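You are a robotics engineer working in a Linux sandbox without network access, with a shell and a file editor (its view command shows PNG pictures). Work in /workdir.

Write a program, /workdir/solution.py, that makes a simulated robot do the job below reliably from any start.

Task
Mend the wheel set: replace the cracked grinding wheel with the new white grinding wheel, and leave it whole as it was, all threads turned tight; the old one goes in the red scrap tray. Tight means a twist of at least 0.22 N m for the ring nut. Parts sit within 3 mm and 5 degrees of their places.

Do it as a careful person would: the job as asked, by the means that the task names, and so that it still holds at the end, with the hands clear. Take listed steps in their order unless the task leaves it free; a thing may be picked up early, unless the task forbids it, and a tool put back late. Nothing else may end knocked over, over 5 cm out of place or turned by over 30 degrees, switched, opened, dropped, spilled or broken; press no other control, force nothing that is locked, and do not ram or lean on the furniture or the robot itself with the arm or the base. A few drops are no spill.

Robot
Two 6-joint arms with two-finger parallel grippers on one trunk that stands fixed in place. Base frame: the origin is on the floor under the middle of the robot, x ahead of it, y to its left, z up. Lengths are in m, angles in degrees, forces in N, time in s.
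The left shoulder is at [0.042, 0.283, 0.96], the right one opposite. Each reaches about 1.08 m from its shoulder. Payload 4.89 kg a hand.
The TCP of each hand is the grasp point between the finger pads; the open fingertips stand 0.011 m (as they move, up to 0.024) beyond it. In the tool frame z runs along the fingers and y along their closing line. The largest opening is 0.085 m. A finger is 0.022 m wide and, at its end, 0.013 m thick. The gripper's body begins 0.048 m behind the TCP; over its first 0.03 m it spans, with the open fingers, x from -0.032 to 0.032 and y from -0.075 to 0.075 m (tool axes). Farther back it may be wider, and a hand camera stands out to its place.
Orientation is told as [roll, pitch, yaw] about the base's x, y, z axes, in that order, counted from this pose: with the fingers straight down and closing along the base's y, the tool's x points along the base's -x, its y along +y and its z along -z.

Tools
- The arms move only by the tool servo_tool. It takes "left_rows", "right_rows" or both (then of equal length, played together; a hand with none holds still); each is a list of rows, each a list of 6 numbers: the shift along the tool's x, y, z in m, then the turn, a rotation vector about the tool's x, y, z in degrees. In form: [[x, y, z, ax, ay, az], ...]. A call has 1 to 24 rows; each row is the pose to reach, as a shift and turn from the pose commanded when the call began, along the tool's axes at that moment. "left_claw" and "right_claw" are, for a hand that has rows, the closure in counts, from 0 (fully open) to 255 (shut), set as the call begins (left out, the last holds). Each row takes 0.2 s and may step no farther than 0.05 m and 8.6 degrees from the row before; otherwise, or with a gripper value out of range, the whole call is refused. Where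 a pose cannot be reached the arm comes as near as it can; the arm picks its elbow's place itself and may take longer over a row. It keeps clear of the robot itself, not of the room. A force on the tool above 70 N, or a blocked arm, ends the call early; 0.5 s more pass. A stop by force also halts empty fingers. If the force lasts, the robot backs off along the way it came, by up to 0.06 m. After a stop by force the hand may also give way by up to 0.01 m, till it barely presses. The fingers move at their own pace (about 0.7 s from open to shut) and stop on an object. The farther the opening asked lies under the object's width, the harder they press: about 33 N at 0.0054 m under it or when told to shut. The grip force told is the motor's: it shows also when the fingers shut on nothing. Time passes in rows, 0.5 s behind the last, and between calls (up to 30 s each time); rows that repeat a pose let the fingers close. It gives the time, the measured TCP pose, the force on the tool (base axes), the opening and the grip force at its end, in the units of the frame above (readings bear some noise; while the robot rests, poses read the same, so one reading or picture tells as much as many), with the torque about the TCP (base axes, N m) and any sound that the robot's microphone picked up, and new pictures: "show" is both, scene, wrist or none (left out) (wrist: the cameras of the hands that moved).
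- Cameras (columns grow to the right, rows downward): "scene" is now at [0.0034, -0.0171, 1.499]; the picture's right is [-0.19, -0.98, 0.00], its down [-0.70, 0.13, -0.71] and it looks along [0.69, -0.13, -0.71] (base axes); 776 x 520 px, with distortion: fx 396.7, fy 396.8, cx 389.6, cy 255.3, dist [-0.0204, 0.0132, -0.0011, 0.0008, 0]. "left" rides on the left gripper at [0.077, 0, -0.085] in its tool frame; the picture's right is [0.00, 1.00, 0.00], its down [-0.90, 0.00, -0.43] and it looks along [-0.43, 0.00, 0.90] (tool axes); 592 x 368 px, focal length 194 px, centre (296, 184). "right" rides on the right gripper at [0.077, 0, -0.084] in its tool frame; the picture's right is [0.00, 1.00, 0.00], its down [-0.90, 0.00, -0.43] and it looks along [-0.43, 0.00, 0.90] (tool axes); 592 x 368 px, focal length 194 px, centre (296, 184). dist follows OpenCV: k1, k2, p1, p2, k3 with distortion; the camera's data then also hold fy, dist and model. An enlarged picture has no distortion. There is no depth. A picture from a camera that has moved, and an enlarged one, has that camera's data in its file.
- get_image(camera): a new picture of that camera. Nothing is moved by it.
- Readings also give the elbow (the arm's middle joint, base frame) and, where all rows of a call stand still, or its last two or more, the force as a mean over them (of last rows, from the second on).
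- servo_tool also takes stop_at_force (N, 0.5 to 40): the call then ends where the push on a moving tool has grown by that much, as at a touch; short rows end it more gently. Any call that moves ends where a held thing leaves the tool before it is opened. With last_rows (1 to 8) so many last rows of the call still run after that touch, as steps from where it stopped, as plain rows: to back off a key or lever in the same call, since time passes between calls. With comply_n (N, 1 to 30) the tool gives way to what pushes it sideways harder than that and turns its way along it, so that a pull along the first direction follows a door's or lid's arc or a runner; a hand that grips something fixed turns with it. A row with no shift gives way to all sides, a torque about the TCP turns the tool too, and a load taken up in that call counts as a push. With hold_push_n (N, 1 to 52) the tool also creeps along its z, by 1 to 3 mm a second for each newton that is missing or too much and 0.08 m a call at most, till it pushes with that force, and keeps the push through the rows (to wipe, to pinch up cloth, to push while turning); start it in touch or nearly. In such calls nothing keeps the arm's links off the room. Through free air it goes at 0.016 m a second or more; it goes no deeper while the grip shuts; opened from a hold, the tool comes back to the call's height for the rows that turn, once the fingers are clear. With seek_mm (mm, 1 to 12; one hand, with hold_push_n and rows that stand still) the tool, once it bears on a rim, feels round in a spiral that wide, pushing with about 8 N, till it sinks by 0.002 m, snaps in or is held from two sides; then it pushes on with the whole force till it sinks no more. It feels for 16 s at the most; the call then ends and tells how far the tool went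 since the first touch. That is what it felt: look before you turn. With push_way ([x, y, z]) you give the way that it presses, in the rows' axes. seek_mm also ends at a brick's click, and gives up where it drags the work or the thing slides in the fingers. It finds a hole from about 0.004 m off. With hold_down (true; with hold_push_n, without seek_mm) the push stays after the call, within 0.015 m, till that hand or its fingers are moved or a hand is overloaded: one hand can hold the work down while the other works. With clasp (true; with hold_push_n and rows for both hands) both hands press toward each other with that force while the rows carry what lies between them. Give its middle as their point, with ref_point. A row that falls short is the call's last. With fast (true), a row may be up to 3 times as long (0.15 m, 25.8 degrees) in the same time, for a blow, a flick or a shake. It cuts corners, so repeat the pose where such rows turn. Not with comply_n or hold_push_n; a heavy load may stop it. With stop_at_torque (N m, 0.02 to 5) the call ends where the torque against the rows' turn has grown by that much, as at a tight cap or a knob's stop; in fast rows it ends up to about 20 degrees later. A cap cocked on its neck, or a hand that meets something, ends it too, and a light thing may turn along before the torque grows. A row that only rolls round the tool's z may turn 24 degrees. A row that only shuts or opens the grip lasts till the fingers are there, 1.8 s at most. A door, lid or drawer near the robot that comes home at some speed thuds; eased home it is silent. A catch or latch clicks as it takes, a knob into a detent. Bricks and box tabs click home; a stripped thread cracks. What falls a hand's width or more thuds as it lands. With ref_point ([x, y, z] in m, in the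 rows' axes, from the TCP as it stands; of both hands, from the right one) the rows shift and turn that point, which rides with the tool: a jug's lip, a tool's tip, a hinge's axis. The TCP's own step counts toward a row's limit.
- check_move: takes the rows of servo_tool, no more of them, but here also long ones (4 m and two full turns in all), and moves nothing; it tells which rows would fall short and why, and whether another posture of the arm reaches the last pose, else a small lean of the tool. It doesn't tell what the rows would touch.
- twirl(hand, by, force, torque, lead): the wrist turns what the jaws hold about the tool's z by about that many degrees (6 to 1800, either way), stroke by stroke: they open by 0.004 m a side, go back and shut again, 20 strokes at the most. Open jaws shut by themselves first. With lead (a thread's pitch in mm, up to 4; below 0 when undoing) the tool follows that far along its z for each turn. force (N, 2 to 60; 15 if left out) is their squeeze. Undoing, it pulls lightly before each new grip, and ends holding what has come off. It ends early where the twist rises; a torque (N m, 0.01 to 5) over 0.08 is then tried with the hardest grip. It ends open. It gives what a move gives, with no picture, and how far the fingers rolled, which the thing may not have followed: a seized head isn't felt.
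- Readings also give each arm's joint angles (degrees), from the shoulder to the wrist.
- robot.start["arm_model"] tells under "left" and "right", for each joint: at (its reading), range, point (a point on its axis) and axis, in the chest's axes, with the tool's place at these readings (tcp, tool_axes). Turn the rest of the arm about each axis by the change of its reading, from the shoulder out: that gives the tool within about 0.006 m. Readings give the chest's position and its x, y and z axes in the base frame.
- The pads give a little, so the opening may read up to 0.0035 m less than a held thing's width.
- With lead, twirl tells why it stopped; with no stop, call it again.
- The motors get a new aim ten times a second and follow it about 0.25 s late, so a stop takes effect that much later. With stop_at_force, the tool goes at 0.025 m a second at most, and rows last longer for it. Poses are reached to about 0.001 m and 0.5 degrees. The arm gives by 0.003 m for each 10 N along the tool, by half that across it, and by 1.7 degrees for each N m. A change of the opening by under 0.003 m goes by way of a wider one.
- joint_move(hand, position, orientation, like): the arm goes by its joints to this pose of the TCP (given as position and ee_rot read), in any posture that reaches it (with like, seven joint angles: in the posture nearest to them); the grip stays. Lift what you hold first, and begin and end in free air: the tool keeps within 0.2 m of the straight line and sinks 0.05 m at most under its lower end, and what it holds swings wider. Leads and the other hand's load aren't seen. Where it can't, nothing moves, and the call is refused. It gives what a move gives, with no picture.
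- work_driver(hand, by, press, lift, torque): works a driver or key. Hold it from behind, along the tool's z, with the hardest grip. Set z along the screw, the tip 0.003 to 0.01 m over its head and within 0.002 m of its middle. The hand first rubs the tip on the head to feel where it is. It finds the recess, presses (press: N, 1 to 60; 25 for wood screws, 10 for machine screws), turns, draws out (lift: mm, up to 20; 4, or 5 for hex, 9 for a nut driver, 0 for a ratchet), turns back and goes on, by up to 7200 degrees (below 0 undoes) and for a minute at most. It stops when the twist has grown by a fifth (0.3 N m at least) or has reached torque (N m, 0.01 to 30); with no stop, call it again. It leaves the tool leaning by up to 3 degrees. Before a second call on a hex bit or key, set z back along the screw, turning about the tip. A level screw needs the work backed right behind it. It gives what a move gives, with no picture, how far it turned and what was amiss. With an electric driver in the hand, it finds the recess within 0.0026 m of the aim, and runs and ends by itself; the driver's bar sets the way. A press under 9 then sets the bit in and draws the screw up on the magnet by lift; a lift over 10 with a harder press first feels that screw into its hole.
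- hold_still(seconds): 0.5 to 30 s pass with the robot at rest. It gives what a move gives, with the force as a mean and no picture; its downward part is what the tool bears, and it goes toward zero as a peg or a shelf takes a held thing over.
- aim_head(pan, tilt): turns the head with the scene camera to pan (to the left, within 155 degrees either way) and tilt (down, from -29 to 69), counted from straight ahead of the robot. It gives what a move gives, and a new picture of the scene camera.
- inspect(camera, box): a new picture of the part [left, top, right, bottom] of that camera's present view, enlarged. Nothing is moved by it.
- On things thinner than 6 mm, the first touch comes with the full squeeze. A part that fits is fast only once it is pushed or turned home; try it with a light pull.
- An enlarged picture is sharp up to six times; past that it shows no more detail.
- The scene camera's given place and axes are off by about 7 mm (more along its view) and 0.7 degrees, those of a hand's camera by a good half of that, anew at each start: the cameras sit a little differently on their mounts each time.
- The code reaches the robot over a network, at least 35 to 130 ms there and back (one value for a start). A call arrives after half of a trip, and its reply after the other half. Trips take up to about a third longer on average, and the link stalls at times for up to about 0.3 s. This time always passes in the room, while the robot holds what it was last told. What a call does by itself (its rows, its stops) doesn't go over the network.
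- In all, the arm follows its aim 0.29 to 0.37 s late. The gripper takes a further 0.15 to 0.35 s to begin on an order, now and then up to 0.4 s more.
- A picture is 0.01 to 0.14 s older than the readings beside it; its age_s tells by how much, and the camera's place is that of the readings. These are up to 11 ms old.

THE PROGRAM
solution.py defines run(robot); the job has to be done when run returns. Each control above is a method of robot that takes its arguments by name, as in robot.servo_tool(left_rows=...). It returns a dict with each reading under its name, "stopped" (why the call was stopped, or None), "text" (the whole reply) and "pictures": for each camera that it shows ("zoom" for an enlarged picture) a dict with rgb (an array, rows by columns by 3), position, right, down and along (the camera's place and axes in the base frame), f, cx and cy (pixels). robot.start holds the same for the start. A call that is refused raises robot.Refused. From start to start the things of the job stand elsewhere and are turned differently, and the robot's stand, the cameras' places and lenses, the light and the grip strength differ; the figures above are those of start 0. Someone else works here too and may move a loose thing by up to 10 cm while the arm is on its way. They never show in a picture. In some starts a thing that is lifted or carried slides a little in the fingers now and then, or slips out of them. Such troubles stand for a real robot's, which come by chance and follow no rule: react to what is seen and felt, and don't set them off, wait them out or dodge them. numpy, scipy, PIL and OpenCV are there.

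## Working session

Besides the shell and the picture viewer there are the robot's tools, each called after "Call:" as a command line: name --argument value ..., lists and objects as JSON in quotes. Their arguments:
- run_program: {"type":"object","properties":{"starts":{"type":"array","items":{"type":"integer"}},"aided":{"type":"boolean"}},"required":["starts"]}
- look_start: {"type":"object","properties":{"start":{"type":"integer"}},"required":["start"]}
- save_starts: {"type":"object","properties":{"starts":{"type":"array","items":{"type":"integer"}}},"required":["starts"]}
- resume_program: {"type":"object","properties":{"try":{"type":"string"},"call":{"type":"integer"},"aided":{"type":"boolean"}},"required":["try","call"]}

Start 0 reads:
time_s: 0.0
left_position: [0.6032, 0.2142, 1.095]
left_ee_rot: [0.0, 0.0, 0.0]
left_contact_force: [-0.5, 0.4, 1.2]
left_wrist_torque: [-0.05, 0.0, -0.02]
left_grip_width: 0.0855
left_grasp_force: 0.1
left_joint angles: [7.4, 10.2, 0.0, 85.8, 96.0, 90.0, 7.4]
left_elbow: [0.1322, 0.4022, 1.3823]
right_position: [0.4778, -0.2932, 1.0992]
right_ee_rot: [0.0, 0.0, 0.0]
right_contact_force: [-1.3, -0.3, -0.5]
right_wrist_torque: [-0.03, -0.01, 0.01]
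right_grip_width: 0.0853
right_grasp_force: 0.0
right_joint angles: [-1.0, -10.1, 0.0, 105.6, 95.5, 90.0, -1.0]
right_elbow: [-0.0136, -0.4107, 1.3765]
chest position: [0.0001, -0.0, 0.9598]
chest axes: [[1.0, 0.0, 0.0], [0.0, 1.0, 0.0], [0.0, 0.0, 1.0]]
head pan, tilt: [-10.8, 45.1]
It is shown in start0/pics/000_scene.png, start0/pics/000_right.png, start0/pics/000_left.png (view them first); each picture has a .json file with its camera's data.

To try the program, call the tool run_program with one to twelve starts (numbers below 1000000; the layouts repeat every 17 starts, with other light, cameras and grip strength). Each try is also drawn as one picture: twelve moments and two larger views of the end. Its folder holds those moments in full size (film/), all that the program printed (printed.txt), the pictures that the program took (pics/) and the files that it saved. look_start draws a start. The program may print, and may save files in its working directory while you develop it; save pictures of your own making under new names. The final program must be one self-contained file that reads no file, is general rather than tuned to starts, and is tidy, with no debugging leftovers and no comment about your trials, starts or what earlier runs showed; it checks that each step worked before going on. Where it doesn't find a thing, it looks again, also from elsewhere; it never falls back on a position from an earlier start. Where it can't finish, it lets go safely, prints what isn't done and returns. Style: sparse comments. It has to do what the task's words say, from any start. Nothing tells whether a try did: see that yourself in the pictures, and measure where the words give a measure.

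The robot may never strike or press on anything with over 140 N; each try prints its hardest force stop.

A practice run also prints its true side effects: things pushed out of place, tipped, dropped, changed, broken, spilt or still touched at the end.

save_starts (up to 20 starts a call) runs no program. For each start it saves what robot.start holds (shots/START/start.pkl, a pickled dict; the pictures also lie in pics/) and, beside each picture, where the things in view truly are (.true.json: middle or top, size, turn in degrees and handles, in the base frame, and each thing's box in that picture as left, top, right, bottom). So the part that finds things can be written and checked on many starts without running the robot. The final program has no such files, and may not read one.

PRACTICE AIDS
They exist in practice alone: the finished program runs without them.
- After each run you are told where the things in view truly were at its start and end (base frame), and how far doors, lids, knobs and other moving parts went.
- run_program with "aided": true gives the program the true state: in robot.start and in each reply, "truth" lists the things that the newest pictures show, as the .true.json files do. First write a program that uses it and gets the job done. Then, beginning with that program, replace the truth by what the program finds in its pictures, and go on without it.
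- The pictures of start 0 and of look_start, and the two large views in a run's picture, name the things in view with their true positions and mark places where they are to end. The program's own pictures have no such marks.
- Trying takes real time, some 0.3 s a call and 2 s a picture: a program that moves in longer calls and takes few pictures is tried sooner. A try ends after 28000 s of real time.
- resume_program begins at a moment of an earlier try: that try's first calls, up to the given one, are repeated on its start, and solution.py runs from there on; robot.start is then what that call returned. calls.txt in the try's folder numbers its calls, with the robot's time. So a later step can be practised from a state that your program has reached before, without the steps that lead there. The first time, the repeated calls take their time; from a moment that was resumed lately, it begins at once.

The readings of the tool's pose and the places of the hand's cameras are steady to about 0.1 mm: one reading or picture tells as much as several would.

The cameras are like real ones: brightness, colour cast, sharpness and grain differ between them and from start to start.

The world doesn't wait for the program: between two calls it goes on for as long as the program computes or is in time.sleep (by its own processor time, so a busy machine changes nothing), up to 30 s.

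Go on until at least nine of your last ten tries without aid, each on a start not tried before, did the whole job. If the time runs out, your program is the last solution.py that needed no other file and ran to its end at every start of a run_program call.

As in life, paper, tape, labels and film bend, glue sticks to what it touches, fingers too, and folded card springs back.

```bash
cd /workdir; ls -laR . | head -50; cat start0/pics/*.json; nproc; free -g
```

```text
.:
total 16
drwxr-xr-x  4 agent agent 4096 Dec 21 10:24 .
drwxr-xr-x 22 root  root  4096 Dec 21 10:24 ..
drwxr-xr-x  2 agent agent 4096 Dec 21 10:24 pics
drwxr-xr-x  3 agent agent 4096 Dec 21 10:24 start0

./pics:
total 8
drwxr-xr-x 2 agent agent 4096 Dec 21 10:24 .
drwxr-xr-x 4 agent agent 4096 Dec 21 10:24 ..

./start0:
total 12
drwxr-xr-x 3 agent agent 4096 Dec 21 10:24 .
drwxr-xr-x 4 agent agent 4096 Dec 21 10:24 ..
drwxr-xr-x 2 agent agent 4096 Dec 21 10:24 pics

./start0/pics:
total 968
drwxr-xr-x 2 agent agent   4096 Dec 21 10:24 .
drwxr-xr-x 3 agent agent   4096 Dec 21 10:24 ..
-rw-r--r-- 1 agent agent    193 Jan  1  1970 000_left.json
-rw-r--r-- 1 agent agent 251898 Jan  1  1970 000_left.png
-rw-r--r-- 1 agent agent    194 Jan  1  1970 000_right.json
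-rw-r--r-- 1 agent agent 243668 Jan  1  1970 000_right.png
-rw-r--r-- 1 agent agent    276 Jan  1  1970 000_scene.json
-rw-r--r-- 1 agent agent 470706 Jan  1  1970 000_scene.png
{"position": [0.5265, 0.2143, 1.1797], "right": [0.0, 1.0, -0.0003], "down": [0.9025, 0.0001, 0.4307], "along": [0.4307, -0.0002, -0.9025], "f": 194.0, "cx": 296.0, "cy": 184.0, "age_s": 0.074}{"position": [0.4009, -0.2921, 1.1839], "right": [-0.0, 1.0, 0.0005], "down": [0.9023, -0.0002, 0.4311], "along": [0.4311, 0.0005, -0.9023], "f": 194.0, "cx": 296.0, "cy": 184.0, "age_s": 0.068}{"position": [0.0034, -0.0171, 1.499], "right": [-0.1882, -0.9821, 0.0], "down": [-0.696, 0.1334, -0.7055], "along": [0.6929, -0.1328, -0.7087], "f": 396.7, "cx": 389.6, "cy": 255.3, "fy": 396.8, "dist": [-0.0204, 0.0132, -0.0011, 0.0008, 0], "model": "radial", "age_s": 0.07}2
               total        used        free      shared  buff/cache   available
Mem:               3           0           3           0           0           3
Swap:              0           0           0
```

View /workdir/start0/pics/000_scene.png

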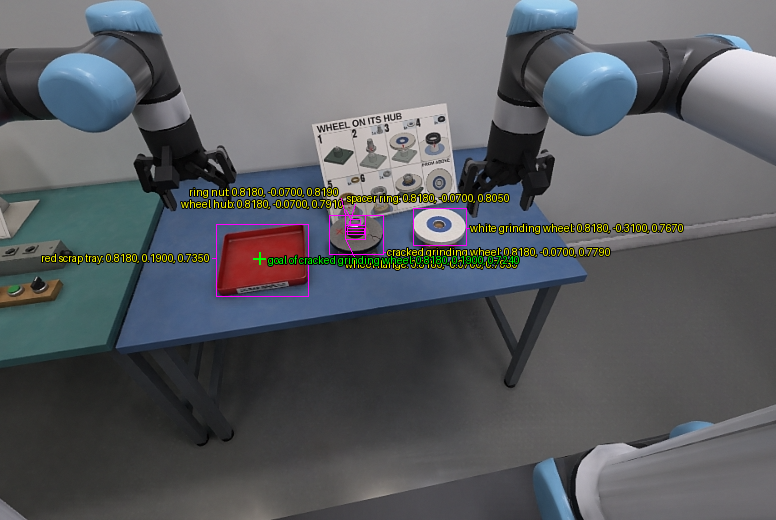

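View /workdir/start0/pics/000_right.png

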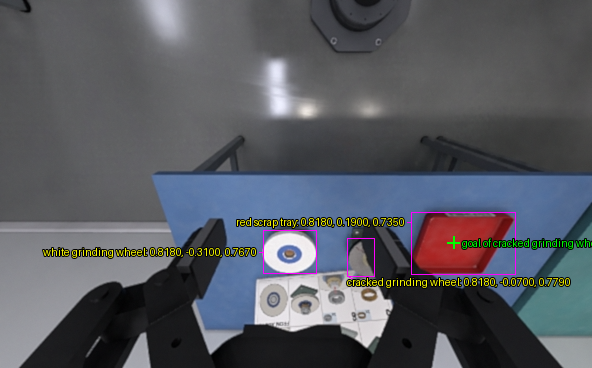

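View /workdir/start0/pics/000_left.png

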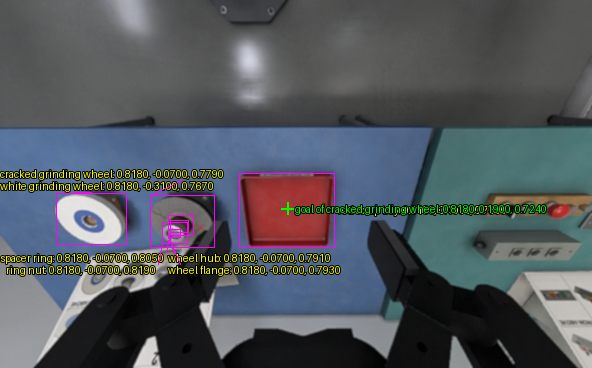

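Call:
save_starts --starts '[0,1,2,3,4,5,6,7,8,9,10,11,12,13,14,15,16]'

```text
shots/0: start.pkl, pics/000_scene.true.json, pics/000_right.true.json, pics/000_left.true.json
shots/1: start.pkl, pics/000_scene.true.json, pics/000_right.true.json, pics/000_left.true.json
shots/2: start.pkl, pics/000_scene.true.json, pics/000_right.true.json, pics/000_left.true.json
shots/3: start.pkl, pics/000_scene.true.json, pics/000_right.true.json, pics/000_left.true.json
shots/4: start.pkl, pics/000_scene.true.json, pics/000_right.true.json, pics/000_left.true.json
shots/5: start.pkl, pics/000_scene.true.json, pics/000_right.true.json, pics/000_left.true.json
shots/6: start.pkl, pics/000_scene.true.json, pics/000_right.true.json, pics/000_left.true.json
shots/7: start.pkl, pics/000_scene.true.json, pics/000_right.true.json, pics/000_left.true.json
shots/8: start.pkl, pics/000_scene.true.json, pics/000_right.true.json, pics/000_left.true.json
shots/9: start.pkl, pics/000_scene.true.json, pics/000_right.true.json, pics/000_left.true.json
shots/10: start.pkl, pics/000_scene.true.json, pics/000_right.true.json, pics/000_left.true.json
shots/11: start.pkl, pics/000_scene.true.json, pics/000_right.true.json, pics/000_left.true.json
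shots/12: start.pkl, pics/000_scene.true.json, pics/000_right.true.json, pics/000_left.true.json
shots/13: start.pkl, pics/000_scene.true.json, pics/000_right.true.json, pics/000_left.true.json
shots/14: start.pkl, pics/000_scene.true.json, pics/000_right.true.json, pics/000_left.true.json
shots/15: start.pkl, pics/000_scene.true.json, pics/000_right.true.json, pics/000_left.true.json
shots/16: start.pkl, pics/000_scene.true.json, pics/000_right.true.json, pics/000_left.true.json
```

```bash
cd /workdir; cat shots/0/pics/000_scene.true.json; echo; python3 -c "
import pickle,json
s=pickle.load(open('shots/0/start.pkl','rb'))
for k,v in s.items():
    if k=='pictures':
        for c,p in v.items(): print(c,{a:(b if a!='rgb' else b.shape) for a,b in p.items()})
    else: print(k,v)
"; python3 --version; pip list 2>/dev/null
```

```text
{"time_s": 0.0, "things": [{"name": "wheel hub", "centre": [0.818, -0.07, 0.791], "size": [0.054, 0.054, 0.058], "yaw": -90.0, "tilt": 0, "foot_top_z": [0.762, 0.82], "box": [350, 219, 360, 224]}, {"name": "white grinding wheel", "centre": [0.818, -0.31, 0.767], "size": [0.15, 0.15, 0.015], "yaw": -90.0, "tilt": 0, "foot_top_z": [0.76, 0.775], "box": [413, 208, 466, 245]}, {"name": "wheel flange", "centre": [0.818, -0.07, 0.793], "size": [0.054, 0.054, 0.013], "yaw": -90.0, "tilt": 0, "foot_top_z": [0.787, 0.8], "box": [345, 225, 365, 239]}, {"name": "spacer ring", "centre": [0.818, -0.07, 0.805], "size": [0.044, 0.044, 0.011], "yaw": -90.0, "tilt": 0, "foot_top_z": [0.8, 0.811], "box": [347, 228, 364, 234]}, {"name": "ring nut", "centre": [0.818, -0.07, 0.819], "size": [0.05, 0.05, 0.015], "yaw": -90.0, "tilt": 0, "foot_top_z": [0.811, 0.826], "box": [345, 215, 365, 231]}, {"name": "cracked grinding wheel", "centre": [0.818, -0.07, 0.779],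 "size": [0.15, 0.15, 0.015], "yaw": -90.0, "tilt": 0, "foot_top_z": [0.772, 0.787], "box": [329, 215, 383, 254]}, {"name": "wheel scrap", "top": [0.818, 0.19, 0.724], "size": [0.224, 0.214], "yaw": -90.0}, {"name": "red scrap tray", "centre": [0.818, 0.19, 0.735], "size": [0.23, 0.22, 0.03], "yaw": -90.0, "tilt": 0, "foot_top_z": [0.72, 0.75], "box": [216, 224, 308, 296]}]}
stopped None
text time_s: 0.0
left_position: [0.6032, 0.2142, 1.095]
left_ee_rot: [0.0, 0.0, 0.0]
left_contact_force: [-0.5, 0.4, 1.2]
left_wrist_torque: [-0.05, 0.0, -0.02]
left_grip_width: 0.0855
left_grasp_force: 0.1
left_joint angles: [7.4, 10.2, 0.0, 85.8, 96.0, 90.0, 7.4]
left_elbow: [0.1322, 0.4022, 1.3823]
right_position: [0.4778, -0.2932, 1.0992]
right_ee_rot: [0.0, 0.0, 0.0]
right_contact_force: [-1.3, -0.3, -0.5]
right_wrist_torque: [-0.03, -0.01, 0.01]
right_grip_width: 0.0853
right_grasp_force: 0.0
right_joint angles: [-1.0, -10.1, 0.0, 105.6, 95.5, 90.0, -1.0]
right_elbow: [-0.0136, -0.4107, 1.3765]
chest position: [0.0001, -0.0, 0.9598]
chest axes: [[1.0, 0.0, 0.0], [0.0, 1.0, 0.0], [0.0, 0.0, 1.0]]
head pan, tilt: [-10.8, 45.1]
time_s 0.0
left_position [0.6032, 0.2142, 1.095]
left_ee_rot [0.0, 0.0, 0.0]
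left_contact_force [-0.5, 0.4, 1.2]
left_wrist_torque [-0.05, 0.0, -0.02]
left_grip_width 0.0855
left_grasp_force 0.1
left_joint angles [7.4, 10.2, 0.0, 85.8, 96.0, 90.0, 7.4]
left_elbow [0.1322, 0.4022, 1.3823]
right_position [0.4778, -0.2932, 1.0992]
right_ee_rot [0.0, 0.0, 0.0]
right_contact_force [-1.3, -0.3, -0.5]
right_wrist_torque [-0.03, -0.01, 0.01]
right_grip_width 0.0853
right_grasp_force 0.0
right_joint angles [-1.0, -10.1, 0.0, 105.6, 95.5, 90.0, -1.0]
right_elbow [-0.0136, -0.4107, 1.3765]
chest position [0.0001, -0.0, 0.9598]
chest axes [[1.0, 0.0, 0.0], [0.0, 1.0, 0.0], [0.0, 0.0, 1.0]]
head pan, tilt [-10.8, 45.1]
scene {'position': array([ 0.0034, -0.0171,  1.499 ]), 'right': array([-0.1882, -0.9821,  0.    ]), 'down': array([-0.696 ,  0.1334, -0.7055]), 'along': array([ 0.6929, -0.1328, -0.7087]), 'f': 396.7, 'cx': 389.6, 'cy': 255.3, 'fy': 396.8, 'dist': array([-0.0204,  0.0132, -0.0011,  0.0008,  0.    ]), 'model': 'radial', 'age_s': 0.07, 'rgb': (520, 776, 3)}
right {'position': array([ 0.4009, -0.2921,  1.1839]), 'right': array([-0.e+00,  1.e+00,  5.e-04]), 'down': array([ 9.023e-01, -2.000e-04,  4.311e-01]), 'along': array([ 4.311e-01,  5.000e-04, -9.023e-01]), 'f': 194.0, 'cx': 296.0, 'cy': 184.0, 'age_s': 0.068, 'rgb': (368, 592, 3)}
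left {'position': array([0.5265, 0.2143, 1.1797]), 'right': array([ 0.e+00,  1.e+00, -3.e-04]), 'down': array([9.025e-01, 1.000e-04, 4.307e-01]), 'along': array([ 4.307e-01, -2.000e-04, -9.025e-01]), 'f': 194.0, 'cx': 296.0, 'cy': 184.0, 'age_s': 0.074, 'rgb': (368, 592, 3)}
arm_model {'left': {'at': [7.41, 10.21, 0.0, 85.82, 96.03, 90.0, 7.41], 'range': [[-170.0, 170.0], [-95.0, 112.0], [0.0, 0.0], [2.0, 164.0], [-66.0, 273.0], [-170.0, 170.0], [-175.0, 175.0]], 'point': [[0.06, 0.42, 0.0], [0.0422, 0.2831, 0.0], [0.0422, 0.2831, 0.0], [0.1338, 0.4033, 0.4183], [0.5204, 0.3531, 0.3771], [0.504, 0.2272, 0.3771], [0.6032, 0.2143, 0.2771]], 'axis': [[0.0, 0.0, -1.0], [0.1289, 0.9917, 0.0], [0.0, 0.0, 0.0], [0.1289, 0.9917, 0.0], [-0.1289, -0.9917, 0.0], [0.9917, -0.1289, 0.0], [0.0, 0.0001, 1.0]], 'slides': [False, False, False, False, False, False, False], 'tcp': [0.6032, 0.2143, 0.135], 'tool_axes': [[-1.0, 0.0, 0.0], [0.0, 1.0, -0.0001], [0.0, -0.0001, -1.0]]}, 'right': {'at': [-0.99, -10.14, 0.0, 105.59, 95.46, 89.97, -0.98], 'range': [[-170.0, 170.0], [-95.0, 112.0], [0.0, 0.0], [2.0, 164.0], [-66.0, 273.0], [-170.0, 170.0], [-175.0, 175.0]], 'point': [[0.06, -0.42, 0.0], [0.0624, -0.282, 0.0], [0.0624, -0.282, 0.0], [-0.0147, -0.4117, 0.4184], [0.3755, -0.4184, 0.3812], [0.3777, -0.2915, 0.3812], [0.4777, -0.2931, 0.2812]], 'axis': [[0.0, 0.0, 1.0], [0.0173, 0.9999, 0.0], [0.0, 0.0, 0.0], [0.0173, 0.9999, 0.0], [-0.0173, -0.9999, 0.0], [-0.9999, 0.0173, -0.0002], [0.0002, 0.0005, -1.0]], 'slides': [False, False, False, False, False, False, False], 'tcp': [0.4777, -0.2931, 0.1391], 'tool_axes': [[-1.0, 0.0001, -0.0002], [0.0001, 1.0, 0.0005], [0.0002, 0.0005, -1.0]]}}
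Python 3.13.15
```

```bash
cd /workdir; python3 -c "
from PIL import Image
import numpy as np
ims=[Image.open(f'shots/{i}/pics/000_scene.png') for i in range(17)]
for k in range(3):
    W=Image.new('RGB',(776*2,520*3))
    for j,im in enumerate(ims[k*6:k*6+6]):
        W.paste(im,((j%2)*776,(j//2)*520))
    W.save(f'pics/m{k}.png')
"
```

```text
(no output)
```

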